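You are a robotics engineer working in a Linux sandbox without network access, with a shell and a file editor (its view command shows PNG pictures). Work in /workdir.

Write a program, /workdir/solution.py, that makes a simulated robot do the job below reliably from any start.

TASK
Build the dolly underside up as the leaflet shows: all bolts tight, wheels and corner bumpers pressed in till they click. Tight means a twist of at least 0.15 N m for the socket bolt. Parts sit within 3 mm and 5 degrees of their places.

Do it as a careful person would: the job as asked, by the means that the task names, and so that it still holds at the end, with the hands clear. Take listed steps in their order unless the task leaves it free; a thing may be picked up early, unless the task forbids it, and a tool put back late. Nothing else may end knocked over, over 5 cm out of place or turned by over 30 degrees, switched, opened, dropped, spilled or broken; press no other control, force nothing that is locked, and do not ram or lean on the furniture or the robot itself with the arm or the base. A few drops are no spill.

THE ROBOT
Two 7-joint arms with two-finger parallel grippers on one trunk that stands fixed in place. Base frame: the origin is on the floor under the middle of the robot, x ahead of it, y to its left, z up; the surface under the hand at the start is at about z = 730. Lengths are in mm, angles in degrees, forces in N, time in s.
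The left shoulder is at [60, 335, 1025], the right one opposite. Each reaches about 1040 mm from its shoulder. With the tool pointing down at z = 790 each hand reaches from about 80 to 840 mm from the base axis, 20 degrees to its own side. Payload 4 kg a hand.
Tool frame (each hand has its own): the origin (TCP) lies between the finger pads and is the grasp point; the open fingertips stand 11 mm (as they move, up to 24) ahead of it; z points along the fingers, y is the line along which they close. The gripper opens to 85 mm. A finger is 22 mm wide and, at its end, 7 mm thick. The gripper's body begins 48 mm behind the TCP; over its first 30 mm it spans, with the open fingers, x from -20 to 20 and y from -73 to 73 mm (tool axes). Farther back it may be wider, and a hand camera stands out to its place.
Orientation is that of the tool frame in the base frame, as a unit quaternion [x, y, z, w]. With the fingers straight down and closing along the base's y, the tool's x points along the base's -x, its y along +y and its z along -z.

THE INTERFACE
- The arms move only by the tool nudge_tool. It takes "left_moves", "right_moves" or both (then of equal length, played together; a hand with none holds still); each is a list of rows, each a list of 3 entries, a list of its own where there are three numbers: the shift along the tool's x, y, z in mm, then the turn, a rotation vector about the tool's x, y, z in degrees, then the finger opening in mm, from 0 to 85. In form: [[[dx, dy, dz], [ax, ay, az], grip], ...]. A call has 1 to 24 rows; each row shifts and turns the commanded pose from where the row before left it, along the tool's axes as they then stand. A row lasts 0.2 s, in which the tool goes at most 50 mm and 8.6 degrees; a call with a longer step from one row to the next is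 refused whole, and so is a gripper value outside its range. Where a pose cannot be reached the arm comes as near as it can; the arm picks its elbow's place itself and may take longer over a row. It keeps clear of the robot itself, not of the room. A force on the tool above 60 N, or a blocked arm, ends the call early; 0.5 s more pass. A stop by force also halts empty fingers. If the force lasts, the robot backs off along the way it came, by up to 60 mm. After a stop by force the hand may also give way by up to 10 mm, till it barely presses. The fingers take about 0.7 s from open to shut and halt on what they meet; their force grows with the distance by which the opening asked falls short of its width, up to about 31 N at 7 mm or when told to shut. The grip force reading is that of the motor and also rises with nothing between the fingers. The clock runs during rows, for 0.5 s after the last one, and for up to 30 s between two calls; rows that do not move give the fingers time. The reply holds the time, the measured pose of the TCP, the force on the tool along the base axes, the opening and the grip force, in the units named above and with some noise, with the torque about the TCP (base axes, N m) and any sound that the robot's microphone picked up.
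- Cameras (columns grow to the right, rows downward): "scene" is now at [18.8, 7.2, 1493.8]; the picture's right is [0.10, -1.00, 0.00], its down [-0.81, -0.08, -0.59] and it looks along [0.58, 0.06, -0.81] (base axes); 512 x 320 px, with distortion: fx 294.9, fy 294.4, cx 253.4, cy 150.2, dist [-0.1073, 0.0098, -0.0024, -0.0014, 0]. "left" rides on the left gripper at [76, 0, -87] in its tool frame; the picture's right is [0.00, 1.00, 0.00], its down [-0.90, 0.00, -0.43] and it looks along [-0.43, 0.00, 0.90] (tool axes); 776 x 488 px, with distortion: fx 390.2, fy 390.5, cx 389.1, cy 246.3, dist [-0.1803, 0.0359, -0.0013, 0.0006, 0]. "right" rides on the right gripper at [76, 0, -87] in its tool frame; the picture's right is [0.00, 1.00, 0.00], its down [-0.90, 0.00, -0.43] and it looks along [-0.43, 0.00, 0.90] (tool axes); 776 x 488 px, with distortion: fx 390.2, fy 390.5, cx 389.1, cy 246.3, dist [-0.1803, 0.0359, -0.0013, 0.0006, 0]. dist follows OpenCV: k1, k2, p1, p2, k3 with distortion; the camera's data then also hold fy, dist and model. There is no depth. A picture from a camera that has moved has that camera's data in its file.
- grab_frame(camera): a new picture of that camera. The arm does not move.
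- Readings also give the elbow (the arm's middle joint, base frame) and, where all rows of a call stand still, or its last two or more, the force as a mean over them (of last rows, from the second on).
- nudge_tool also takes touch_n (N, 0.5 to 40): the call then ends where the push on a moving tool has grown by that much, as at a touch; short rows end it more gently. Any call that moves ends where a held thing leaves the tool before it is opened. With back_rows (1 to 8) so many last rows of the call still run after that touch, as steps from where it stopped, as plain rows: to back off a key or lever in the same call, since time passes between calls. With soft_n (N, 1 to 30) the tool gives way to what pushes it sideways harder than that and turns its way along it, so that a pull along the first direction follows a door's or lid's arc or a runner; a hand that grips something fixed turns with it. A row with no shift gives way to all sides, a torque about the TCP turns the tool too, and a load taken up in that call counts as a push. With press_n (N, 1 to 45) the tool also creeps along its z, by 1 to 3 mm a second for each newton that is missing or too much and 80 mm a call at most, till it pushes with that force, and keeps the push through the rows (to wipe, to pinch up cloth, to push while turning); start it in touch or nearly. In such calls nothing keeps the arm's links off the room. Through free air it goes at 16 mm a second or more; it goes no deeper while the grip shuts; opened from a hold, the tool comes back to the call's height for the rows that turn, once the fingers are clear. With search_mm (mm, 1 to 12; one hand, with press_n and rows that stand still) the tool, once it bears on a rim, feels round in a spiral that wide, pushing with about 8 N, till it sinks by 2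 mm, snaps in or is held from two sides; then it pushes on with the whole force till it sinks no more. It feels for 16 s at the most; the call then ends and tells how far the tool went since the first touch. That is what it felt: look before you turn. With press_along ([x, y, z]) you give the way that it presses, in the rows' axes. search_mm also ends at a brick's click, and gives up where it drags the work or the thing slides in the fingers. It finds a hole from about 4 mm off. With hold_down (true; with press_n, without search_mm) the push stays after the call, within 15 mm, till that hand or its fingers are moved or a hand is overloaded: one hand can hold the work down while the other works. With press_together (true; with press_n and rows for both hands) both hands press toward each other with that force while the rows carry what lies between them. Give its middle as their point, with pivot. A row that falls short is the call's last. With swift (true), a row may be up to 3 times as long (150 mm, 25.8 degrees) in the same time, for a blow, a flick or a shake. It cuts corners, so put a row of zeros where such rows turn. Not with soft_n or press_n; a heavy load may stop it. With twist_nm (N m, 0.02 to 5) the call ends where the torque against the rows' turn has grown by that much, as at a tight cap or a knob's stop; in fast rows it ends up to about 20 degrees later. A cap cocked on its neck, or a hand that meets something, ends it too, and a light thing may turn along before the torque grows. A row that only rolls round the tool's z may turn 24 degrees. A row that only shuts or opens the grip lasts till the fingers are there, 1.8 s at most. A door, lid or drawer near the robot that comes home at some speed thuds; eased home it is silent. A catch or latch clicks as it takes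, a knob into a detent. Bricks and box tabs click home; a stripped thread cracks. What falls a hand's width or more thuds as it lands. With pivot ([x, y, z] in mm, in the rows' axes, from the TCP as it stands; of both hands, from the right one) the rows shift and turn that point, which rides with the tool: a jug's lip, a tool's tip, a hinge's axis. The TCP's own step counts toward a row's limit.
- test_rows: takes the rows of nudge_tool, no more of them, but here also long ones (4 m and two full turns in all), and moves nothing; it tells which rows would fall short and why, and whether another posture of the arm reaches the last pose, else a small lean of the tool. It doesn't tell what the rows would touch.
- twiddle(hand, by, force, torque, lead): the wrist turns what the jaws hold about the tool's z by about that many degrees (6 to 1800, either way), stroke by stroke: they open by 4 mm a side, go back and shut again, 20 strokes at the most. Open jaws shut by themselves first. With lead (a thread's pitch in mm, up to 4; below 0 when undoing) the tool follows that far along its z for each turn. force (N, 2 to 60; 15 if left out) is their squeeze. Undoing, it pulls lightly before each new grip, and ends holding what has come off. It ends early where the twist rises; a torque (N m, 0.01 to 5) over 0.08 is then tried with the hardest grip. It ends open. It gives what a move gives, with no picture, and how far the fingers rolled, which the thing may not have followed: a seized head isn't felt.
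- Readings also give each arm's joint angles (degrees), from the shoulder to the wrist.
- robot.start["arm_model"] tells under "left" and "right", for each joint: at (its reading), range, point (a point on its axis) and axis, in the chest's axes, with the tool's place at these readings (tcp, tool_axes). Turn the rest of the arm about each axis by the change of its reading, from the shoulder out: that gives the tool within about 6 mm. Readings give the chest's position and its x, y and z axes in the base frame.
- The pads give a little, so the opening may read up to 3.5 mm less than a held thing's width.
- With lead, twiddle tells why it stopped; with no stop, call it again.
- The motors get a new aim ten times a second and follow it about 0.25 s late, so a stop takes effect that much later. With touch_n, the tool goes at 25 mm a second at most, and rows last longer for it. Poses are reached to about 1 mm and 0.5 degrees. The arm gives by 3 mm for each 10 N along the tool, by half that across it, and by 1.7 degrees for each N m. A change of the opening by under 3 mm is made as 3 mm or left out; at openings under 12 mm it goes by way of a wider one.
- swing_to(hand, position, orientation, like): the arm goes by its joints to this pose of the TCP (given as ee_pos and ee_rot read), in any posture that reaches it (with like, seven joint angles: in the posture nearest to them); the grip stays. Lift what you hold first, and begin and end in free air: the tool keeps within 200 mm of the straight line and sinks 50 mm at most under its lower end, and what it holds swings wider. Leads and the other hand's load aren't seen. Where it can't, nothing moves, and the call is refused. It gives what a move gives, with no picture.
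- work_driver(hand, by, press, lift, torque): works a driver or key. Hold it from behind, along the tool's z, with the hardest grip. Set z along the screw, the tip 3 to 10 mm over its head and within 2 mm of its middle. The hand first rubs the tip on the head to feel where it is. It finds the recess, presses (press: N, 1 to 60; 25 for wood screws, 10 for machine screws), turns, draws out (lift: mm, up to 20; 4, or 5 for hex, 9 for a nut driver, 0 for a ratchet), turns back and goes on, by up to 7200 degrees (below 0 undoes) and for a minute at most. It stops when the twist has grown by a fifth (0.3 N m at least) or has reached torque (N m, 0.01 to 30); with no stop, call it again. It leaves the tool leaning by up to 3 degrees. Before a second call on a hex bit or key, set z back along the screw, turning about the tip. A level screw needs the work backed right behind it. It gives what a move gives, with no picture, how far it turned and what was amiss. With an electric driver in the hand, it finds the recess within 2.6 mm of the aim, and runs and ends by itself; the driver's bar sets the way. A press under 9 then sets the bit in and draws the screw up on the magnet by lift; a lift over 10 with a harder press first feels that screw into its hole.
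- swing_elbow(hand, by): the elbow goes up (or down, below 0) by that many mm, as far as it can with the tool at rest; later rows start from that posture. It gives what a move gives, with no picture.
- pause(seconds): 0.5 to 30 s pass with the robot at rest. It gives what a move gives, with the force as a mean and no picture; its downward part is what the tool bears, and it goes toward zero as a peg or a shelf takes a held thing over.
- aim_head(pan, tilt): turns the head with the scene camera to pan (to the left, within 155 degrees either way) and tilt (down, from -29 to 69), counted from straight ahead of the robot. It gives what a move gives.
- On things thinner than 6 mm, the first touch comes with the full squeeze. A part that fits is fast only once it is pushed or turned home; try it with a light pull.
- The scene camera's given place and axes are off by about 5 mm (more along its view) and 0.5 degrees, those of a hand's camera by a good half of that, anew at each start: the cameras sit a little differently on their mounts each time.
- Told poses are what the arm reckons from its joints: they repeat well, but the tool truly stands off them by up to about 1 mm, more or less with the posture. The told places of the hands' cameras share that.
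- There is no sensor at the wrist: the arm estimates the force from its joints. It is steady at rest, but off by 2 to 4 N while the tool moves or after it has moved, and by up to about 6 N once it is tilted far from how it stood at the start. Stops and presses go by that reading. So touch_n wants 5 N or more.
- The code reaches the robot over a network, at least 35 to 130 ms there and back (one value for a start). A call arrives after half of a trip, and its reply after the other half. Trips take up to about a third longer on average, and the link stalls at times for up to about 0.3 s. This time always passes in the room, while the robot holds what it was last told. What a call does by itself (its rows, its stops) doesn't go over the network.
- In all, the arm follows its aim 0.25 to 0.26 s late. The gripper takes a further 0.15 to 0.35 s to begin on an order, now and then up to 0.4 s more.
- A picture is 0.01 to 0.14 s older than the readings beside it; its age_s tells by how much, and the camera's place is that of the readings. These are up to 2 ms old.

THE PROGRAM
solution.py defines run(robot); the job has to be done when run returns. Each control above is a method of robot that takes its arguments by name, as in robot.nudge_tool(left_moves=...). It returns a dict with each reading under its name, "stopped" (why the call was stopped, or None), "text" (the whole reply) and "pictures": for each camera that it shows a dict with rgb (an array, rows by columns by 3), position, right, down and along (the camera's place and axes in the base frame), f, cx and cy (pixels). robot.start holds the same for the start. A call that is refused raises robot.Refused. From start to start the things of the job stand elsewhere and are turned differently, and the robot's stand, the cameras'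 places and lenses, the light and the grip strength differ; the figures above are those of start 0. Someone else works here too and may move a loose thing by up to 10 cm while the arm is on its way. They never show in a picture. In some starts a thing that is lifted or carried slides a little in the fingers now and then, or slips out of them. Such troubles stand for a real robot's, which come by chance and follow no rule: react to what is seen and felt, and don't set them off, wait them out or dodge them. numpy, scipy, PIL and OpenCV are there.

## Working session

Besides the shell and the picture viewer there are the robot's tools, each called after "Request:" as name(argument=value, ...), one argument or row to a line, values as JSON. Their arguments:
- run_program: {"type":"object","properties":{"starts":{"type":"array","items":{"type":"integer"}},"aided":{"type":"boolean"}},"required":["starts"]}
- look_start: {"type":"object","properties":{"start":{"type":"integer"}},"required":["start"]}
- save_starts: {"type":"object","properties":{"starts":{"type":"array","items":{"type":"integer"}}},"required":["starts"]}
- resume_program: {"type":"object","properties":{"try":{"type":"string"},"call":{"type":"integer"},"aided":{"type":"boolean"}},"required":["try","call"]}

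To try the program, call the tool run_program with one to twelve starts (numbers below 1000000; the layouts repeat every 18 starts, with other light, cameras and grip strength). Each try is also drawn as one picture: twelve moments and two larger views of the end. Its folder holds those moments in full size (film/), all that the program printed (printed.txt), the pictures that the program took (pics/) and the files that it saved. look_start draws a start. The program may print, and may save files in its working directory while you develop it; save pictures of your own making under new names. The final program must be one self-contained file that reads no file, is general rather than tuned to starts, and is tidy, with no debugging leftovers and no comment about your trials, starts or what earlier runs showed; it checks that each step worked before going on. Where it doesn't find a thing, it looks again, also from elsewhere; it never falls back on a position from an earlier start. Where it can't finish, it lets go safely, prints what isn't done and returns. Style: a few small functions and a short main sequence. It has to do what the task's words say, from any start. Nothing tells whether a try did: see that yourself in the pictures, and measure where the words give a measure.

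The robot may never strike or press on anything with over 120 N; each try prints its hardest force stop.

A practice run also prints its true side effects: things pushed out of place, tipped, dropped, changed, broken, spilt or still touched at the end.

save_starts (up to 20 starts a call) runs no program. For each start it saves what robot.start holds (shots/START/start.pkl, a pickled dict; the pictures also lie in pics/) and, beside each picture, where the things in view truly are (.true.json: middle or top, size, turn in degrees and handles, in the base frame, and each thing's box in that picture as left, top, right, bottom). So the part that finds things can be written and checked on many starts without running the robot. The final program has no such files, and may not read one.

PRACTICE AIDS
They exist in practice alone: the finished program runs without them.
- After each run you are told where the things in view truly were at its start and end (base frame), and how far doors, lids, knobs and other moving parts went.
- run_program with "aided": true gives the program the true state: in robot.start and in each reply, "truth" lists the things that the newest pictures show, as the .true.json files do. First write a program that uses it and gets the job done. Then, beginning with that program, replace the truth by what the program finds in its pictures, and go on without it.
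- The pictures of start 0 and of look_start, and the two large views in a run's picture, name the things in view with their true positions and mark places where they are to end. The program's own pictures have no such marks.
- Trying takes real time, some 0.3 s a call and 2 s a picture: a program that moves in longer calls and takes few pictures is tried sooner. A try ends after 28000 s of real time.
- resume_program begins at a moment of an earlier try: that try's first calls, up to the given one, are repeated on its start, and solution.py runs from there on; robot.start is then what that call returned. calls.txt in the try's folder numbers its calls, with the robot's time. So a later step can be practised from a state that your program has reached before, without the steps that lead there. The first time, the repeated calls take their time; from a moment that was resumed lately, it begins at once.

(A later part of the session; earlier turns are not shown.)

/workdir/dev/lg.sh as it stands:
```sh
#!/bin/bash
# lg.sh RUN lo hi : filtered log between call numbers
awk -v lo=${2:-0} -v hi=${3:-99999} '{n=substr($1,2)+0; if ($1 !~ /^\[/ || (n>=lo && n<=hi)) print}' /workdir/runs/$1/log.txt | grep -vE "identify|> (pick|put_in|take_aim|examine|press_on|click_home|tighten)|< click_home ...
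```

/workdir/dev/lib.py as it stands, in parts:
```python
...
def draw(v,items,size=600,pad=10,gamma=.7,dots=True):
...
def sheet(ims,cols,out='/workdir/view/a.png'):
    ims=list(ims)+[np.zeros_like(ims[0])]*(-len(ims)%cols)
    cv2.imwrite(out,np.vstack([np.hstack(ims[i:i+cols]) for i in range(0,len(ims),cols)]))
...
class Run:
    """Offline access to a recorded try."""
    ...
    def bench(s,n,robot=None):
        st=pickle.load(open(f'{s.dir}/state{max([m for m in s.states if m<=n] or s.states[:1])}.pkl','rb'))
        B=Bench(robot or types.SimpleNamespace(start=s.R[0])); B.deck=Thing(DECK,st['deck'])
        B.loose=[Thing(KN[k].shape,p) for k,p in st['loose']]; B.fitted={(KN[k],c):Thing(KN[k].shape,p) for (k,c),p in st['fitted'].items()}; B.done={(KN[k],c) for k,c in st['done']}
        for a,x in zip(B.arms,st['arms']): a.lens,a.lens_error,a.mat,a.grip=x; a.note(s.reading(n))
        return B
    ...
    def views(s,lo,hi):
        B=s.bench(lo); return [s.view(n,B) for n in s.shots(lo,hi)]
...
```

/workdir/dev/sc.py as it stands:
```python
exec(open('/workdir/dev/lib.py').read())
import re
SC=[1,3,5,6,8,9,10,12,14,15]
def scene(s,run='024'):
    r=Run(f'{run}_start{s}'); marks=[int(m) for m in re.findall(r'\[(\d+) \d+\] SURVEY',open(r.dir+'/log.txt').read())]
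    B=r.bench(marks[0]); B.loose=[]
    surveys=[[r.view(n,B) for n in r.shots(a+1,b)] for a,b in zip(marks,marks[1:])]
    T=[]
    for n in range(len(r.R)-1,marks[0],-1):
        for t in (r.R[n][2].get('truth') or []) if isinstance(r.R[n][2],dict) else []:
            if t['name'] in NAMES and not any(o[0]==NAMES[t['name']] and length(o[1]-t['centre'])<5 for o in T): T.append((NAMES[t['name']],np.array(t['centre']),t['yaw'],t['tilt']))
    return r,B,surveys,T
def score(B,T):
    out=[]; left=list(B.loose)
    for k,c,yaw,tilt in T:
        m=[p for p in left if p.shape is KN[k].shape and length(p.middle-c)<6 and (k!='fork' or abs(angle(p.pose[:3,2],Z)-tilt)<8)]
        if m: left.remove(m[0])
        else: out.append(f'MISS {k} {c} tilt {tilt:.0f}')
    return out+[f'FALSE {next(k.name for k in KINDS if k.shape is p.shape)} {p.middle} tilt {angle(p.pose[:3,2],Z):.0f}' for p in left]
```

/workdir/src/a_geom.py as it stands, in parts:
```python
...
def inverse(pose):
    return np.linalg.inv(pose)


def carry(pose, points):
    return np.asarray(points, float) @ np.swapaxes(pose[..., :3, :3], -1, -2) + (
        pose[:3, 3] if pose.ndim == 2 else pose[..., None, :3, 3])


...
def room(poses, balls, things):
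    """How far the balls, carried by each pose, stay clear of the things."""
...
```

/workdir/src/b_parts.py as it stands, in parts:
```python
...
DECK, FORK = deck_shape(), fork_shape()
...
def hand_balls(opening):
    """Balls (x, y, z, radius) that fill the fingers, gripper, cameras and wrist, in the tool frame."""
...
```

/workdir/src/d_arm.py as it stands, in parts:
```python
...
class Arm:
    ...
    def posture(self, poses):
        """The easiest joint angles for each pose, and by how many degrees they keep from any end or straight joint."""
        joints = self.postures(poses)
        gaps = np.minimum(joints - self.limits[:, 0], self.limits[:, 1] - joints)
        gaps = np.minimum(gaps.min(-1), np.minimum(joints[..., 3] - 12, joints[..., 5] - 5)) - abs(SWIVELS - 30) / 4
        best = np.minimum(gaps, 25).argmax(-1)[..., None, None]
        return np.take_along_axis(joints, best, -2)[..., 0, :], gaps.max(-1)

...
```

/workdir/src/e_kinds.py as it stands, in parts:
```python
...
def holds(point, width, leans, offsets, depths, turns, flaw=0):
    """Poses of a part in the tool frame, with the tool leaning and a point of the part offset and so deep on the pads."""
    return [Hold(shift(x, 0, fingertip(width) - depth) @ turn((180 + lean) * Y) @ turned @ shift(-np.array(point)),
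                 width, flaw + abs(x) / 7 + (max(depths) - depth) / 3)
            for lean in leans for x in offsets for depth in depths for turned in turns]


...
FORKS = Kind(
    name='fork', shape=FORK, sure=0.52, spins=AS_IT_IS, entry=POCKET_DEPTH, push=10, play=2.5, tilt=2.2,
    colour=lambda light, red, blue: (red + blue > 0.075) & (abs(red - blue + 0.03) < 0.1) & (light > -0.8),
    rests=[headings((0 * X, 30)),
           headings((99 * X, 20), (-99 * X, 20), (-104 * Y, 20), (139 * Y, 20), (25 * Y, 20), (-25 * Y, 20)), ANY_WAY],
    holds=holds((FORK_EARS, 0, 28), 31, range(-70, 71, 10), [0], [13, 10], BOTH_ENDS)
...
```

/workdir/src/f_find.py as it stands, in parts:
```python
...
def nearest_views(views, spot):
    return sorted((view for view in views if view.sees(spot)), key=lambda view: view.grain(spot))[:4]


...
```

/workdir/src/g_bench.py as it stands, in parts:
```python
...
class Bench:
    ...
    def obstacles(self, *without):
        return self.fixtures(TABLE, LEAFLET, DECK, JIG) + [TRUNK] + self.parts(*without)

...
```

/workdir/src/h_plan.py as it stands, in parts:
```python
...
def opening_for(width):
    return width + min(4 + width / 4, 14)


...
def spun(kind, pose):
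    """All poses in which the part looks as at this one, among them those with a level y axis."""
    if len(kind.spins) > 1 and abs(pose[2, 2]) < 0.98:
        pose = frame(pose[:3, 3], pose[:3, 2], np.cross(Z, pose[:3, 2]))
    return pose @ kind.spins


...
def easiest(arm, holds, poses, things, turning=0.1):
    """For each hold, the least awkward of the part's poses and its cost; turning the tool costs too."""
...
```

Request:
run_program(
  starts=[0,1,2,3,5,6,7,8,11,13,16,17],
  aided=true,
)

```text
start 0: the program ran to its end; ended at 406 s after 258 calls; force stops 0; side effects: none; picture: runs/025_start0/film.png
truly, at the start (base frame, mm): castor fork middle [415.0, 92.0, 764.0], turned 24.0 degrees; castor fork middle [373.0, 207.0, 764.0], turned -92.0 degrees; castor fork middle [680.0, 336.0, 764.0], turned -165.0 degrees; castor fork middle [773.0, 322.0, 752.0], turned 87.0 degrees; socket bolt middle [510.0, -406.0, 741.0], turned -141.0 degrees; castor wheel middle [692.0, 465.0, 759.0], turned 12.0 degrees; corner bumper middle [385.0, -217.0, 750.0], turned 158.0 degrees; socket bolt middle [503.0, -329.0, 747.0], turned 99.0 degrees; castor wheel middle [518.0, 484.0, 759.0], turned 113.0 degrees; corner bumper middle [382.0, -31.0, 750.0], turned -9.0 degrees; socket bolt middle [399.0, -311.0, 747.0], turned 3.0 degrees; castor wheel middle [449.0, 289.0, 759.0], turned 3.0 degrees; corner bumper middle [608.0, -296.0, 750.0], turned 159.0 degrees; socket bolt middle [443.0, -220.0, 747.0], turned 39.0 degrees; castor wheel middle [374.0, 294.0, 759.0], turned -54.0 degrees; corner bumper middle [394.0, -130.0, 750.0], turned 83.0 degrees
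truly, at the end (base frame, mm): castor fork middle [644.0, 136.0, 777.0], turned -90.0 degrees; castor fork middle [528.0, -35.0, 777.0], turned 90.0 degrees; castor fork middle [644.0, -35.0, 777.0], turned 90.0 degrees; castor fork middle [528.0, 137.0, 777.0], turned -90.0 degrees; socket bolt middle [510.0, -406.0, 741.0], turned -144.0 degrees; castor wheel middle [692.0, 465.0, 759.0], turned 12.0 degrees; corner bumper middle [385.0, -217.0, 750.0], turned 158.0 degrees; socket bolt middle [504.0, -329.0, 747.0], turned 99.0 degrees; castor wheel middle [518.0, 484.0, 759.0], turned 113.0 degrees; corner bumper middle [382.0, -31.0, 750.0], turned -9.0 degrees; socket bolt middle [399.0, -311.0, 747.0], turned 3.0 degrees; castor wheel middle [449.0, 289.0, 759.0], turned 3.0 degrees; corner bumper middle [608.0, -296.0, 750.0], turned 159.0 degrees; socket bolt middle [443.0, -220.0, 747.0], turned 39.0 degrees; castor wheel middle [374.0, 294.0, 759.0], turned -54.0 degrees; corner bumper middle [394.0, -130.0, 750.0], turned 83.0 degrees
left: []
clock 406 calls 258 cpu 63 real 850

start 1: the program ran to its end; ended at 106 s after 67 calls; force stops 0; side effects: none; picture: runs/025_start1/film.png
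truly, at the start (base frame, mm): castor fork middle [500.0, 390.0, 764.0], turned -35.0 degrees; castor fork middle [483.0, 499.0, 764.0], turned -95.0 degrees; castor fork middle [857.0, 374.0, 752.0], turned -92.0 degrees; castor fork middle [716.0, 320.0, 764.0], turned -130.0 degrees; socket bolt middle [546.0, -202.0, 747.0], turned -22.0 degrees; castor wheel middle [469.0, 291.0, 759.0], turned -72.0 degrees; corner bumper middle [486.0, -67.0, 750.0], turned 117.0 degrees; socket bolt middle [493.0, 114.0, 747.0], turned 118.0 degrees; castor wheel middle [638.0, 523.0, 759.0], turned 49.0 degrees; corner bumper middle [647.0, -261.0, 750.0], turned 24.0 degrees; socket bolt middle [476.0, -225.0, 747.0], turned 69.0 degrees; castor wheel middle [530.0, 217.0, 759.0], turned 77.0 degrees; corner bumper middle [682.0, -328.0, 750.0], turned 178.0 degrees; socket bolt middle [511.0, 143.0, 747.0], turned -39.0 degrees; castor wheel middle [840.0, 524.0, 749.0], turned -156.0 degrees; corner bumper middle [486.0, -1.0, 750.0], turned 62.0 degrees
truly, at the end (base frame, mm): castor fork middle [500.0, 390.0, 764.0], turned -35.0 degrees; castor fork middle [483.0, 499.0, 764.0], turned -95.0 degrees; castor fork middle [857.0, 374.0, 752.0], turned -92.0 degrees; castor fork middle [693.0, 181.0, 782.0], turned 155.0 degrees; socket bolt middle [546.0, -202.0, 747.0], turned -22.0 degrees; castor wheel middle [469.0, 291.0, 759.0], turned -72.0 degrees; corner bumper middle [486.0, -67.0, 750.0], turned 116.0 degrees; socket bolt middle [493.0, 114.0, 747.0], turned 118.0 degrees; castor wheel middle [638.0, 523.0, 759.0], turned 49.0 degrees; corner bumper middle [647.0, -261.0, 750.0], turned 24.0 degrees; socket bolt middle [476.0, -225.0, 747.0], turned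 69.0 degrees; castor wheel middle [530.0, 217.0, 759.0], turned 77.0 degrees; corner bumper middle [682.0, -328.0, 750.0], turned 178.0 degrees; socket bolt middle [511.0, 143.0, 747.0], turned -39.0 degrees; castor wheel middle [840.0, 524.0, 749.0], turned -156.0 degrees; corner bumper middle [486.0, -1.0, 750.0], turned 62.0 degrees
Traceback (most recent call last):
  File "solution.py", line 1574, in run
    try: _run(Spy(robot))
         ~~~~^^^^^^^^^^^^
  File "solution.py", line 1588, in _scatter
    arm = plan.arm; pick(bench, plan); arm.follow(raised(arm.pose, 50))
          ^^^^^^^^
AttributeError: 'NoneType' object has no attribute 'arm'

clock 106 calls 67 cpu 23 real 187

start 2: the program ran to its end; ended at 425 s after 279 calls; force stops 0; side effects: none; picture: runs/025_start2/film.png
truly, at the start (base frame, mm): castor fork middle [523.0, 422.0, 764.0], turned -118.0 degrees; castor fork middle [825.0, 530.0, 764.0], turned 111.0 degrees; castor fork middle [698.0, 366.0, 764.0], turned -96.0 degrees; castor fork middle [790.0, 335.0, 764.0], turned 31.0 degrees; socket bolt middle [545.0, 27.0, 747.0], turned 3.0 degrees; castor wheel middle [482.0, 198.0, 759.0], turned -37.0 degrees; corner bumper middle [508.0, -237.0, 750.0], turned -20.0 degrees; socket bolt middle [634.0, -140.0, 747.0], turned 100.0 degrees; castor wheel middle [722.0, 561.0, 749.0], turned 98.0 degrees; corner bumper middle [485.0, -70.0, 750.0], turned 148.0 degrees; socket bolt middle [532.0, -144.0, 747.0], turned 164.0 degrees; castor wheel middle [588.0, 328.0, 759.0], turned 72.0 degrees; corner bumper middle [607.0, -196.0, 750.0], turned -144.0 degrees; socket bolt middle [541.0, 157.0, 747.0], turned 75.0 degrees; castor wheel middle [548.0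, 519.0, 759.0], turned -14.0 degrees; corner bumper middle [494.0, -295.0, 750.0], turned 10.0 degrees
truly, at the end (base frame, mm): castor fork middle [744.0, 186.0, 777.0], turned -90.0 degrees; castor fork middle [628.0, 185.0, 777.0], turned -90.0 degrees; castor fork middle [744.0, 13.0, 777.0], turned 90.0 degrees; castor fork middle [628.0, 14.0, 777.0], turned 90.0 degrees; socket bolt middle [545.0, 27.0, 747.0], turned 3.0 degrees; castor wheel middle [482.0, 198.0, 759.0], turned -37.0 degrees; corner bumper middle [508.0, -237.0, 750.0], turned -20.0 degrees; socket bolt middle [634.0, -140.0, 747.0], turned 100.0 degrees; castor wheel middle [722.0, 561.0, 748.0], turned 98.0 degrees; corner bumper middle [485.0, -70.0, 750.0], turned 148.0 degrees; socket bolt middle [532.0, -144.0, 747.0], turned 164.0 degrees; castor wheel middle [588.0, 328.0, 759.0], turned 72.0 degrees; corner bumper middle [607.0, -196.0, 750.0], turned -144.0 degrees; socket bolt middle [541.0, 157.0, 747.0], turned 75.0 degrees; castor wheel middle [548.0, 519.0, 759.0], turned -14.0 degrees; corner bumper middle [494.0, -295.0, 750.0], turned 10.0 degrees
left: []
clock 424 calls 279 cpu 61 real 842

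start 3: the program ran to its end; ended at 394 s after 250 calls; force stops 0; side effects: none; picture: runs/025_start3/film.png
truly, at the start (base frame, mm): castor fork middle [364.0, -29.0, 764.0], turned 143.0 degrees; castor fork middle [393.0, 255.0, 764.0], turned -32.0 degrees; castor fork middle [632.0, 223.0, 764.0], turned 14.0 degrees; castor fork middle [642.0, 300.0, 764.0], turned 165.0 degrees; socket bolt middle [358.0, -108.0, 747.0], turned 43.0 degrees; castor wheel middle [340.0, 460.0, 749.0], turned -16.0 degrees; corner bumper middle [381.0, -455.0, 748.0], turned 119.0 degrees; socket bolt middle [374.0, -386.0, 747.0], turned 98.0 degrees; castor wheel middle [442.0, 462.0, 754.0], turned 107.0 degrees; corner bumper middle [366.0, -322.0, 750.0], turned 101.0 degrees; socket bolt middle [348.0, 61.0, 747.0], turned 175.0 degrees; castor wheel middle [548.0, 460.0, 749.0], turned 93.0 degrees; corner bumper middle [589.0, -434.0, 750.0], turned -51.0 degrees; socket bolt middle [345.0, -274.0, 747.0], turned 175.0 degrees; castor wheel middle [690.0, 416.0, 749.0], turned -2.0 degrees; corner bumper middle [518.0, -403.0, 750.0], turned -132.0 degrees
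truly, at the end (base frame, mm): castor fork middle [478.0, -87.0, 777.0], turned 90.0 degrees; castor fork middle [477.0, 87.0, 777.0], turned -90.0 degrees; castor fork middle [594.0, 86.0, 777.0], turned -90.0 degrees; castor fork middle [594.0, -85.0, 777.0], turned 90.0 degrees; socket bolt middle [358.0, -108.0, 747.0], turned 43.0 degrees; castor wheel middle [340.0, 461.0, 749.0], turned -16.0 degrees; corner bumper middle [381.0, -456.0, 748.0], turned 118.0 degrees; socket bolt middle [374.0, -386.0, 747.0], turned 98.0 degrees; castor wheel middle [442.0, 463.0, 753.0], turned 107.0 degrees; corner bumper middle [366.0, -322.0, 750.0], turned 101.0 degrees; socket bolt middle [349.0, 61.0, 747.0], turned 175.0 degrees; castor wheel middle [548.0, 461.0, 749.0], turned 94.0 degrees; corner bumper middle [589.0, -434.0, 750.0], turned -51.0 degrees; socket bolt middle [346.0, -274.0, 747.0], turned 175.0 degrees; castor wheel middle [691.0, 416.0, 749.0], turned -2.0 degrees; corner bumper middle [518.0, -403.0, 750.0], turned -132.0 degrees
left: []
clock 394 calls 250 cpu 60 real 819

start 5: the program ran to its end; ended at 424 s after 280 calls; force stops 0; side effects: none; picture: runs/025_start5/film.png
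truly, at the start (base frame, mm): castor fork middle [441.0, 219.0, 764.0], turned 72.0 degrees; castor fork middle [368.0, 52.0, 764.0], turned 6.0 degrees; castor fork middle [736.0, 266.0, 752.0], turned -18.0 degrees; castor fork middle [631.0, 266.0, 764.0], turned -86.0 degrees; socket bolt middle [550.0, -427.0, 747.0], turned 65.0 degrees; castor wheel middle [524.0, 267.0, 759.0], turned -114.0 degrees; corner bumper middle [388.0, -259.0, 750.0], turned -13.0 degrees; socket bolt middle [464.0, -356.0, 747.0], turned 50.0 degrees; castor wheel middle [357.0, 200.0, 759.0], turned -78.0 degrees; corner bumper middle [347.0, -103.0, 750.0], turned -175.0 degrees; socket bolt middle [619.0, -361.0, 747.0], turned -5.0 degrees; castor wheel middle [465.0, 386.0, 759.0], turned 116.0 degrees; corner bumper middle [591.0, -432.0, 750.0], turned -4.0 degrees; socket bolt middle [355.0, -388.0, 747.0], turned -8.0 degrees; castor wheel middle [659.0, 444.0, 759.0], turned 40.0 degrees; corner bumper middle [504.0, -419.0, 750.0], turned -107.0 degrees
truly, at the end (base frame, mm): castor fork middle [594.0, 85.0, 777.0], turned -90.0 degrees; castor fork middle [594.0, -86.0, 777.0], turned 90.0 degrees; castor fork middle [477.0, 86.0, 777.0], turned -90.0 degrees; castor fork middle [478.0, -87.0, 777.0], turned 90.0 degrees; socket bolt middle [550.0, -427.0, 747.0], turned 65.0 degrees; castor wheel middle [524.0, 267.0, 759.0], turned -114.0 degrees; corner bumper middle [388.0, -259.0, 750.0], turned -13.0 degrees; socket bolt middle [464.0, -356.0, 747.0], turned 50.0 degrees; castor wheel middle [357.0, 200.0, 759.0], turned -78.0 degrees; corner bumper middle [347.0, -103.0, 750.0], turned -175.0 degrees; socket bolt middle [619.0, -361.0, 747.0], turned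 -5.0 degrees; castor wheel middle [465.0, 386.0, 759.0], turned 116.0 degrees; corner bumper middle [591.0, -432.0, 750.0], turned -4.0 degrees; socket bolt middle [355.0, -388.0, 747.0], turned -8.0 degrees; castor wheel middle [659.0, 444.0, 759.0], turned 40.0 degrees; corner bumper middle [504.0, -419.0, 750.0], turned -107.0 degrees
left: []
clock 424 calls 280 cpu 76 real 914

start 6: the program ran to its end; ended at 397 s after 251 calls; force stops 0; side effects: none; picture: runs/025_start6/film.png
truly, at the start (base frame, mm): castor fork middle [465.0, 247.0, 764.0], turned 43.0 degrees; castor fork middle [573.0, 266.0, 764.0], turned -82.0 degrees; castor fork middle [661.0, 241.0, 764.0], turned 98.0 degrees; castor fork middle [771.0, 291.0, 764.0], turned -72.0 degrees; socket bolt middle [467.0, -301.0, 747.0], turned -5.0 degrees; castor wheel middle [470.0, 417.0, 759.0], turned -141.0 degrees; corner bumper middle [469.0, -430.0, 750.0], turned 180.0 degrees; socket bolt middle [431.0, -216.0, 747.0], turned 9.0 degrees; castor wheel middle [700.0, 448.0, 759.0], turned -164.0 degrees; corner bumper middle [509.0, -294.0, 750.0], turned 77.0 degrees; socket bolt middle [406.0, -81.0, 742.0], turned 178.0 degrees; castor wheel middle [590.0, 373.0, 759.0], turned -1.0 degrees; corner bumper middle [622.0, -356.0, 750.0], turned 88.0 degrees; socket bolt middle [430.0, -158.0, 747.0], turned 49.0 degrees; castor wheel middle [606.0, 460.0, 749.0], turned -171.0 degrees; corner bumper middle [459.0, -70.0, 750.0], turned -81.0 degrees
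truly, at the end (base frame, mm): castor fork middle [577.0, 87.0, 777.0], turned -90.0 degrees; castor fork middle [694.0, -86.0, 777.0], turned 90.0 degrees; castor fork middle [694.0, 86.0, 777.0], turned -90.0 degrees; castor fork middle [578.0, -86.0, 777.0], turned 90.0 degrees; socket bolt middle [467.0, -301.0, 747.0], turned -5.0 degrees; castor wheel middle [470.0, 417.0, 759.0], turned -141.0 degrees; corner bumper middle [469.0, -430.0, 750.0], turned 180.0 degrees; socket bolt middle [431.0, -216.0, 747.0], turned 9.0 degrees; castor wheel middle [700.0, 448.0, 759.0], turned -164.0 degrees; corner bumper middle [509.0, -294.0, 750.0], turned 77.0 degrees; socket bolt middle [406.0, -81.0, 742.0], turned 178.0 degrees; castor wheel middle [590.0, 373.0, 759.0], turned -1.0 degrees; corner bumper middle [622.0, -356.0, 750.0], turned 88.0 degrees; socket bolt middle [430.0, -158.0, 747.0], turned 49.0 degrees; castor wheel middle [606.0, 461.0, 749.0], turned -171.0 degrees; corner bumper middle [459.0, -70.0, 750.0], turned -81.0 degrees
left: []
clock 397 calls 251 cpu 66 real 826

start 7: the program ran to its end; ended at 399 s after 252 calls; force stops 0; side effects: none; picture: runs/025_start7/film.png
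truly, at the start (base frame, mm): castor fork middle [351.0, 100.0, 764.0], turned -45.0 degrees; castor fork middle [465.0, 296.0, 764.0], turned 7.0 degrees; castor fork middle [548.0, 366.0, 764.0], turned -96.0 degrees; castor fork middle [636.0, 319.0, 764.0], turned -69.0 degrees; socket bolt middle [387.0, -329.0, 747.0], turned 172.0 degrees; castor wheel middle [410.0, 516.0, 759.0], turned -104.0 degrees; corner bumper middle [357.0, -29.0, 750.0], turned 21.0 degrees; socket bolt middle [424.0, -75.0, 747.0], turned 80.0 degrees; castor wheel middle [460.0, 445.0, 759.0], turned 2.0 degrees; corner bumper middle [438.0, -295.0, 750.0], turned 136.0 degrees; socket bolt middle [503.0, -328.0, 747.0], turned 40.0 degrees; castor wheel middle [690.0, 494.0, 749.0], turned 143.0 degrees; corner bumper middle [333.0, -237.0, 750.0], turned 146.0 degrees; socket bolt middle [582.0, -311.0, 747.0], turned 96.0 degrees; castor wheel middle [344.0, 316.0, 759.0], turned 82.0 degrees; corner bumper middle [324.0, -102.0, 750.0], turned -178.0 degrees
truly, at the end (base frame, mm): castor fork middle [594.0, 13.0, 777.0], turned 90.0 degrees; castor fork middle [478.0, 187.0, 777.0], turned -90.0 degrees; castor fork middle [593.0, 186.0, 777.0], turned -90.0 degrees; castor fork middle [478.0, 13.0, 777.0], turned 90.0 degrees; socket bolt middle [387.0, -329.0, 747.0], turned 172.0 degrees; castor wheel middle [410.0, 516.0, 759.0], turned -104.0 degrees; corner bumper middle [357.0, -29.0, 750.0], turned 21.0 degrees; castor wheel middle [460.0, 445.0, 759.0], turned 2.0 degrees; corner bumper middle [438.0, -295.0, 750.0], turned 136.0 degrees; socket bolt middle [503.0, -328.0, 747.0], turned 40.0 degrees; castor wheel middle [690.0, 494.0, 749.0], turned 143.0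 degrees; corner bumper middle [333.0, -237.0, 750.0], turned 146.0 degrees; socket bolt middle [582.0, -311.0, 747.0], turned 96.0 degrees; castor wheel middle [344.0, 316.0, 759.0], turned 82.0 degrees; corner bumper middle [324.0, -102.0, 750.0], turned -178.0 degrees
left: []
clock 399 calls 252 cpu 69 real 883

start 8: the program ran to its end; ended at 378 s after 246 calls; force stops 0; side effects: none; picture: runs/025_start8/film.png
truly, at the start (base frame, mm): castor fork middle [460.0, 327.0, 764.0], turned 2.0 degrees; castor fork middle [440.0, 464.0, 764.0], turned 6.0 degrees; castor fork middle [648.0, 366.0, 764.0], turned -96.0 degrees; castor fork middle [769.0, 365.0, 764.0], turned 33.0 degrees; socket bolt middle [501.0, 91.0, 747.0], turned 166.0 degrees; castor wheel middle [610.0, 546.0, 759.0], turned -170.0 degrees; corner bumper middle [475.0, -68.0, 750.0], turned 79.0 degrees; socket bolt middle [484.0, -309.0, 747.0], turned -85.0 degrees; castor wheel middle [479.0, 202.0, 759.0], turned -53.0 degrees; corner bumper middle [437.0, -233.0, 750.0], turned -154.0 degrees; socket bolt middle [444.0, 138.0, 747.0], turned -6.0 degrees; castor wheel middle [792.0, 462.0, 754.0], turned 66.0 degrees; corner bumper middle [485.0, -153.0, 750.0], turned -176.0 degrees; socket bolt middle [446.0, 97.0, 747.0], turned 140.0 degrees; castor wheel middle [693.0, 544.0, 759.0], turned 98.0 degrees; corner bumper middle [685.0, -319.0, 750.0], turned 180.0 degrees
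truly, at the end (base frame, mm): castor fork middle [694.0, 13.0, 777.0], turned 90.0 degrees; castor fork middle [578.0, 13.0, 777.0], turned 90.0 degrees; castor fork middle [694.0, 186.0, 777.0], turned -90.0 degrees; castor fork middle [577.0, 185.0, 777.0], turned -90.0 degrees; socket bolt middle [502.0, 91.0, 747.0], turned 166.0 degrees; castor wheel middle [610.0, 546.0, 759.0], turned -170.0 degrees; corner bumper middle [475.0, -68.0, 750.0], turned 79.0 degrees; socket bolt middle [484.0, -309.0, 747.0], turned -85.0 degrees; castor wheel middle [479.0, 202.0, 759.0], turned -53.0 degrees; corner bumper middle [437.0, -233.0, 750.0], turned -154.0 degrees; socket bolt middle [444.0, 137.0, 747.0], turned -6.0 degrees; castor wheel middle [793.0, 462.0, 754.0], turned 66.0 degrees; corner bumper middle [485.0, -153.0, 750.0], turned -176.0 degrees; socket bolt middle [446.0, 97.0, 747.0], turned 140.0 degrees; castor wheel middle [693.0, 544.0, 759.0], turned 98.0 degrees; corner bumper middle [685.0, -319.0, 750.0], turned 180.0 degrees
left: []
clock 378 calls 246 cpu 313 real 1156

start 11: the program ran to its end; ended at 1056 s after 773 calls; force stops 0; side effects: none; picture: runs/025_start11/film.png
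truly, at the start (base frame, mm): castor fork middle [340.0, 366.0, 764.0], turned -90.0 degrees; castor fork middle [419.0, 384.0, 764.0], turned -77.0 degrees; castor fork middle [498.0, 366.0, 764.0], turned -96.0 degrees; castor fork middle [582.0, 400.0, 764.0], turned 138.0 degrees; socket bolt middle [347.0, 21.0, 747.0], turned 28.0 degrees; castor wheel middle [279.0, 257.0, 759.0], turned -21.0 degrees; corner bumper middle [342.0, -301.0, 750.0], turned -128.0 degrees; socket bolt middle [282.0, 86.0, 747.0], turned -108.0 degrees; castor wheel middle [335.0, 189.0, 759.0], turned 77.0 degrees; corner bumper middle [490.0, -266.0, 750.0], turned 156.0 degrees; socket bolt middle [311.0, -126.0, 747.0], turned 15.0 degrees; castor wheel middle [284.0, 474.0, 759.0], turned 120.0 degrees; corner bumper middle [296.0, -70.0, 750.0], turned -173.0 degrees; socket bolt middle [283.0, -284.0, 747.0], turned 62.0 degrees; castor wheel middle [454.0, 548.0, 759.0], turned -90.0 degrees; corner bumper middle [302.0, -180.0, 750.0], turned 179.0 degrees
truly, at the end (base frame, mm): castor fork middle [428.0, 13.0, 777.0], turned 90.0 degrees; castor fork middle [544.0, 185.0, 777.0], turned -90.0 degrees; castor fork middle [402.0, 291.0, 769.0], turned -94.0 degrees; castor fork middle [543.0, 15.0, 777.0], turned 90.0 degrees; socket bolt middle [347.0, 21.0, 747.0], turned 28.0 degrees; castor wheel middle [279.0, 257.0, 759.0], turned -21.0 degrees; corner bumper middle [342.0, -301.0, 750.0], turned -128.0 degrees; socket bolt middle [282.0, 86.0, 747.0], turned -108.0 degrees; castor wheel middle [335.0, 189.0, 759.0], turned 77.0 degrees; corner bumper middle [490.0, -266.0, 750.0], turned 156.0 degrees; socket bolt middle [311.0, -126.0, 747.0], turned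 15.0 degrees; castor wheel middle [284.0, 474.0, 759.0], turned 120.0 degrees; corner bumper middle [296.0, -70.0, 750.0], turned -173.0 degrees; socket bolt middle [283.0, -284.0, 747.0], turned 62.0 degrees; castor wheel middle [454.0, 548.0, 759.0], turned -90.0 degrees; corner bumper middle [302.0, -180.0, 750.0], turned 179.0 degrees
fork at corner (-1, 1): no fork can be got at
fork at corner (-1, 1): no fork can be got at
fork at corner (-1, 1): no fork can be got at
fork at corner (-1, 1): no fork can be got at
fork at corner (-1, 1): no fork can be got at
fork at corner (-1, 1): no fork can be got at
fork at corner (-1, 1): no fork can be got at
fork at corner (-1, 1): no fork can be got at
left: ['fork at corner (-1, 1)']
clock 1056 calls 773 cpu 891 real 2429

start 13: the program ran to its end; ended at 515 s after 352 calls; force stops 0; side effects: none; picture: runs/025_start13/film.png
truly, at the start (base frame, mm): castor fork middle [512.0, 425.0, 764.0], turned -25.0 degrees; castor fork middle [395.0, 258.0, 764.0], turned -110.0 degrees; castor fork middle [598.0, 366.0, 764.0], turned -96.0 degrees; castor fork middle [732.0, 357.0, 764.0], turned -13.0 degrees; socket bolt middle [469.0, -335.0, 747.0], turned 40.0 degrees; castor wheel middle [396.0, 562.0, 754.0], turned 7.0 degrees; corner bumper middle [510.0, -179.0, 750.0], turned -5.0 degrees; socket bolt middle [641.0, -299.0, 747.0], turned 62.0 degrees; castor wheel middle [727.0, 449.0, 759.0], turned -155.0 degrees; corner bumper middle [414.0, -91.0, 750.0], turned 51.0 degrees; socket bolt middle [429.0, 75.0, 747.0], turned 69.0 degrees; castor wheel middle [391.0, 475.0, 759.0], turned -99.0 degrees; corner bumper middle [408.0, -219.0, 750.0], turned -84.0 degrees; socket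 bolt middle [642.0, -246.0, 747.0], turned 28.0 degrees; castor wheel middle [477.0, 560.0, 749.0], turned 172.0 degrees; corner bumper middle [414.0, -331.0, 750.0], turned -117.0 degrees
truly, at the end (base frame, mm): castor fork middle [644.0, 186.0, 777.0], turned -90.0 degrees; castor fork middle [528.0, 15.0, 777.0], turned 90.0 degrees; castor fork middle [644.0, 14.0, 777.0], turned 90.0 degrees; castor fork middle [528.0, 187.0, 777.0], turned -90.0 degrees; socket bolt middle [469.0, -335.0, 747.0], turned 40.0 degrees; castor wheel middle [396.0, 562.0, 754.0], turned 7.0 degrees; corner bumper middle [510.0, -179.0, 750.0], turned -5.0 degrees; socket bolt middle [641.0, -299.0, 747.0], turned 62.0 degrees; castor wheel middle [727.0, 449.0, 759.0], turned -155.0 degrees; corner bumper middle [414.0, -91.0, 750.0], turned 51.0 degrees; castor wheel middle [391.0, 475.0, 759.0], turned -99.0 degrees; corner bumper middle [408.0, -219.0, 750.0], turned -84.0 degrees; socket bolt middle [642.0, -246.0, 747.0], turned 28.0 degrees; castor wheel middle [477.0, 561.0, 749.0], turned 172.0 degrees; corner bumper middle [414.0, -331.0, 750.0], turned -117.0 degrees
fork at corner (-1, 1): it found no way there; nothing moved
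left: []
clock 515 calls 352 cpu 94 real 1047

start 16: the program ran to its end; ended at 624 s after 421 calls; force stops 0; side effects: none; picture: runs/025_start16/film.png
truly, at the start (base frame, mm): castor fork middle [328.0, 342.0, 764.0], turned 38.0 degrees; castor fork middle [275.0, 171.0, 764.0], turned -87.0 degrees; castor fork middle [683.0, 426.0, 752.0], turned -19.0 degrees; castor fork middle [553.0, 401.0, 764.0], turned 97.0 degrees; socket bolt middle [318.0, -259.0, 747.0], turned 68.0 degrees; castor wheel middle [279.0, 517.0, 759.0], turned 81.0 degrees; corner bumper middle [353.0, -165.0, 750.0], turned -172.0 degrees; castor wheel middle [456.0, 560.0, 749.0], turned -168.0 degrees; corner bumper middle [313.0, -316.0, 750.0], turned -156.0 degrees; castor wheel middle [565.0, 486.0, 759.0], turned -142.0 degrees; corner bumper middle [540.0, -291.0, 750.0], turned -32.0 degrees; socket bolt middle [417.0, -315.0, 747.0], turned -4.0 degrees; castor wheel middle [320.0, 439.0, 759.0], turned -138.0 degrees; corner bumper middle [378.0, -234.0, 750.0], turned -75.0 degrees; hex key middle [580.0, -135.0, 805.0], turned -90.0 degrees; dolly deck middle [485.0, 100.0, 758.0], turned -90.0 degrees
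truly, at the end (base frame, mm): castor fork middle [427.0, 186.0, 777.0], turned -90.0 degrees; castor fork middle [544.0, 14.0, 777.0], turned 90.0 degrees; castor fork middle [427.0, 14.0, 777.0], turned 90.0 degrees; castor fork middle [544.0, 187.0, 777.0], turned -90.0 degrees; socket bolt middle [318.0, -259.0, 747.0], turned 68.0 degrees; castor wheel middle [279.0, 517.0, 759.0], turned 81.0 degrees; corner bumper middle [353.0, -165.0, 750.0], turned -172.0 degrees; socket bolt middle [296.0, 39.0, 747.0], turned 134.0 degrees; castor wheel middle [456.0, 561.0, 749.0], turned -168.0 degrees; corner bumper middle [313.0, -316.0, 750.0], turned -156.0 degrees; socket bolt middle [276.0, 1.0, 747.0], turned 4.0 degrees; castor wheel middle [565.0, 486.0, 759.0], turned -142.0 degrees; corner bumper middle [540.0, -291.0, 750.0], turned -32.0 degrees; socket bolt middle [417.0, -315.0, 747.0], turned -4.0 degrees; castor wheel middle [320.0, 439.0, 759.0], turned -138.0 degrees; corner bumper middle [378.0, -234.0, 750.0], turned -75.0 degrees
fork at corner (1, 1): stopped in row 6 (left hand): the held thing left the tool; the commanded pose is now the measured one
fork at corner (-1, 1): stopped in row 5 (left hand): the held thing left the tool; the commanded pose is now the measured one
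left: []
clock 624 calls 421 cpu 143 real 1202

start 17: the program ran to its end; ended at 398 s after 252 calls; force stops 0; side effects: none; picture: runs/025_start17/film.png
truly, at the start (base frame, mm): castor fork middle [339.0, 464.0, 761.0], turned 68.0 degrees; castor fork middle [473.0, 266.0, 764.0], turned -82.0 degrees; castor fork middle [548.0, 266.0, 764.0], turned -96.0 degrees; castor fork middle [695.0, 251.0, 761.0], turned -10.0 degrees; socket bolt middle [306.0, -90.0, 742.0], turned 174.0 degrees; castor wheel middle [332.0, 158.0, 759.0], turned -13.0 degrees; corner bumper middle [422.0, -458.0, 746.0], turned 62.0 degrees; socket bolt middle [491.0, -182.0, 747.0], turned 1.0 degrees; castor wheel middle [332.0, 367.0, 759.0], turned 178.0 degrees; corner bumper middle [550.0, -460.0, 746.0], turned 8.0 degrees; socket bolt middle [363.0, -230.0, 747.0], turned 36.0 degrees; castor wheel middle [546.0, 430.0, 759.0], turned 83.0 degrees; corner bumper middle [344.0, -331.0, 750.0], turned -71.0 degrees; socket bolt middle [370.0, -389.0, 747.0], turned -94.0 degrees; castor wheel middle [655.0, 362.0, 759.0], turned -49.0 degrees; corner bumper middle [348.0, -162.0, 750.0], turned 18.0 degrees
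truly, at the end (base frame, mm): castor fork middle [594.0, 87.0, 777.0], turned -90.0 degrees; castor fork middle [594.0, -86.0, 777.0], turned 90.0 degrees; castor fork middle [478.0, -87.0, 777.0], turned 90.0 degrees; castor fork middle [478.0, 86.0, 777.0], turned -90.0 degrees; socket bolt middle [306.0, -90.0, 742.0], turned 174.0 degrees; castor wheel middle [332.0, 158.0, 759.0], turned -13.0 degrees; corner bumper middle [423.0, -458.0, 746.0], turned 62.0 degrees; socket bolt middle [491.0, -182.0, 747.0], turned 1.0 degrees; castor wheel middle [332.0, 367.0, 759.0], turned 178.0 degrees; corner bumper middle [550.0, -460.0, 746.0], turned 8.0 degrees; castor wheel middle [546.0, 430.0, 759.0], turned 83.0 degrees; corner bumper middle [344.0, -331.0, 750.0], turned -71.0 degrees; socket bolt middle [370.0, -389.0, 747.0], turned -94.0 degrees; castor wheel middle [655.0, 362.0, 759.0], turned -49.0 degrees; corner bumper middle [348.0, -162.0, 750.0], turned 18.0 degrees; hex key middle [630.0, -235.0, 805.0], turned -90.0 degrees
left: []
clock 398 calls 252 cpu 213 real 1127
```

```bash
cd /workdir; for s in 0 2 3 5 6 7 8 11 13 16 17; do echo == $s; W=900 dev/lg.sh 025_start$s | grep -E "stock|choose|TROUBLE|REFUSED|lay_down|test_rows" | sed -E 's/wh\[[^]]*\]\/[0-9]+ ?//g; s/b[uo]\[[^]]*\]?\/?[0-9]* ?//g; s/hold to//' | sed -n 2,14p | grep -vE "choose Plan\((left|right) [0-5]\.[0-9] " | cut -c1-190; done
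```

```text
== 0
[132 179] stock fo[773.3 323. 752.1]/1 fo[373.4 207.1 763.9]/0 fo[435.1 79.6 763.9]/0 fo[528.4 118.3 781.2]/0 
== 2
[134 184] stock fo[825. 530.3 763.5]/1 fo[790.3 335.2 763.7]/0 fo[725.6 202.2 781.8]/7 fo[599.2 158.7 782.7]/0 
[218 325] < choose Plan(left 10.3 at [825. 530.3 763.5] tilt 56>55 w27 hold [-27. -19. 30.6] to [710. -239.5 742.1])
[230 341] > lay_down left [710. -239.5 742.1]
[247 369] test_rows left hand would fall short: row 9, 10, 11 (row 9: joint 7 at its end (1 is at the shoulder); short by 65.0 mm and 14.0 degrees; another posture of the arm reaches the las
== 3
[134 204] stock fo[364. -29.1 764. ]/0 fo[392.7 254.8 763.9]/0 fo[574. 51.2 783.1]/0 fo[539.4 131.8 781.9]/0 
== 5
[132 178] stock fo[440.7 219.1 763.7]/0 fo[735.7 266.3 751.7]/0 fo[484.8 -137.4 781.6]/1 fo[628.8 172.1 783.7]/37 
[195 293] < choose Plan(left 22.3 at [629.8 148.8 753.8] tilt 54>61 w44 hold [7.4 0. 12.3] to [375.2 14.8 782.6])
[207 312] > lay_down left [375.2 14.8 782.6]
[246 367] < choose Plan(left 6.7 at [735.7 266.3 751.7] tilt 50>50 w31 hold [-9.2 0. 42.9] to [476.9 85.9 754.9])
[259 383] test_rows left hand would fall short: row 11, 12, 13, 14, 15, 16, 17, 18 (row 11: joint 6, 7 at its end (1 is at the shoulder); short by 3.0 mm and 7.0 degrees; another posture of 
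[261 387] REFUSED swing_to it found no way there; nothing moved
== 6
[132 190] stock fo[771.8 290.8 763.2]/0 fo[661.4 240.2 763.7]/1 fo[485.2 138.1 760.4]/99 fo[597.3 137.7 781.5]/0 
[216 337] < choose Plan(right 8.4 at [485.2 138.1 760.4] tilt 54>45 w27 hold [-23.3 19. 35. ] to [576.8 85.2 754.8])
== 7
[83 145] test_rows left hand would fall short: row 1 (row 1: joint 7 at its end (1 is at the shoulder); short by 21.0 mm and 0.0 degrees; another posture of the arm reaches the last pose)
[136 208] stock fo[464.4 295.8 764.2]/1 fo[568.5 47.9 782.7]/1 fo[603. 230.9 781.7]/1 fo[634.9 318.9 764.2]/0 
== 8
[131 180] stock fo[769.1 366. 764.2]/1 fo[440.3 464.1 763.8]/0 fo[674. 284.9 774.2]/16 fo[576.9 152.6 783. ]/0
== 11
[132 171] stock fo[339.9 366.1 763.9]/0 fo[544. 27.5 782.2]/1 fo[419.3 384.8 764. ]/0 fo[402.1 291.4 768.4]/103
[223 323] TROUBLE no fork can be got at
[295 388] stock fo[402.2 291.6 768.3]/103
[301 423] TROUBLE no fork can be got at
[373 492] stock fo[402.8 291.7 768.8]/104
[379 526] TROUBLE no fork can be got at
[451 595] stock fo[402.6 291.2 767.9]/103
[457 630] TROUBLE no fork can be got at
[529 696] stock fo[401.8 291.5 768.3]/103
[535 730] TROUBLE no fork can be got at
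== 13
[133 189] stock fo[394.4 258.7 763.9]/0 fo[619.2 385.3 763.6]/0 fo[730.5 356.8 763.6]/0 
[209 322] test_rows left hand would fall short: row 9, 10, 11, 12 (row 9: joint 6, 7 at its end (1 is at the shoulder); short by 12.0 mm and 14.0 degrees; another posture of the arm reaches 
[211 326] REFUSED swing_to it found no way there; nothing moved
[212 326] REFUSED swing_to it found no way there; nothing moved
[213 326] REFUSED swing_to it found no way there; nothing moved
[214 326] REFUSED swing_to it found no way there; nothing moved
[215 326] REFUSED swing_to it found no way there; nothing moved
[216 326] REFUSED swing_to it found no way there; nothing moved
[216 326] TROUBLE it found no way there; nothing moved
[217 329] > lay_down left [639.4 360. 741.7]
== 16
[136 193] stock fo[551.6 401. 763.9]/0 fo[327. 343.3 763.7]/0 fo[314.6 120.1 764.8]/1 fo[613.4 279.8 764. ]/0 
[179 275] TROUBLE stop: the held thing left the tool; the commanded pose is now the measured one
[240 334] stock fo[547.4 390.8 764.4]/1 fo[327. 343.3 764. ]/1 fo[613.8 279.2 764.1]/0 
[317 482] TROUBLE stop: the held thing left the tool; the commanded pose is now the measured one
[390 552] stock fo[330. 318.7 764.1]/1 
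== 17
[135 193] stock fo[695. 251.7 760.6]/13 fo[338.1 464.1 760.8]/13 fo[496.9 40.7 780. ]/1 fo[585.3 173.4 775.7]/22 
```

```bash
cd /workdir && cat > /tmp/t.py <<'EOF'
exec(open('/workdir/dev/sc.py').read())
r=Run('025_start11'); n=[s for s in r.states if s>290][0]; B=r.bench(n); p=[t for t in B.loose if t.shape is FORK][0]
print(n,p.pose, carry(inverse(B.deck.pose),p.middle))
V=r.views(224,302); vs=nearest_views(V,p.middle); print([v.key for v in vs])
sheet([draw(v,[(FORK,p.pose)],400,60) for v in vs],4)
things=B.obstacles(p)
for arm in B.arms:
    st,c=easiest(arm,FORKS.holds,spun(FORKS,p.pose),things); print(arm.side,[(FORKS.holds[i].width,round(c[i],1)) for i in np.flatnonzero(np.isfinite(c))])
for h in FORKS.holds:
    t=p.pose@inverse(h.pose)
    if t[2,2]<-.2: print(h.width,t[2,1:3].round(2),[round(float(room([t],hand_balls(opening_for(h.width)),g)[0]),1) for g in (things[:1],things[1:])],[round(float(a.posture(t)[1])) for a in B.arms])
EOF
python /tmp/t.py
```

```text
295 [[ -0.07  -0.21  -0.98 423.64]
 [ -0.97   0.25   0.01 291.37]
 [  0.24   0.95  -0.22 773.14]
 [  0.     0.     0.     1.  ]] [-82.33 191.3    8.32]
[(301, 'right'), (298, 'right'), (289, 'right'), (245, 'left')]
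left []
right []
27 [-0.24 -0.65] [-1.2, -32.3] [-26, 11]
27 [-0.24 -0.51] [-16.7, -68.7] [-25, 16]
27 [-0.24 -0.36] [-27.0, -96.5] [-17, 18]
27 [ 0.24 -0.36] [-0.1, -96.5] [-17, 18]
27 [ 0.24 -0.51] [-0.8, -68.7] [-25, 16]
27 [ 0.24 -0.65] [-1.2, -32.3] [-26, 11]
44 [ 0.95 -0.22] [-17.7, -96.1] [-17, -14]
44 [ 0.95 -0.22] [-17.8, -80.6] [-17, -13]
44 [ 0.95 -0.27] [-16.6, -112.8] [-14, -11]
44 [ 0.95 -0.27] [-17.5, -118.4] [-14, -11]
44 [ 0.95 -0.31] [-15.1, -70.3] [-9, -11]
44 [ 0.95 -0.31] [-16.7, -79.2] [-10, -11]
44 [ 0.95 -0.32] [-14.6, -11.3] [-2, 20]
44 [ 0.95 -0.32] [-14.8, -22.8] [-3, 11]
44 [ 0.95 -0.32] [-16.0, -18.6] [6, 43]
44 [ 0.95 -0.32] [-14.9, -19.7] [5, 39]
44 [ 0.95 -0.29] [-17.5, -17.8] [13, 47]
44 [ 0.95 -0.29] [-16.1, -18.2] [12, 47]
```

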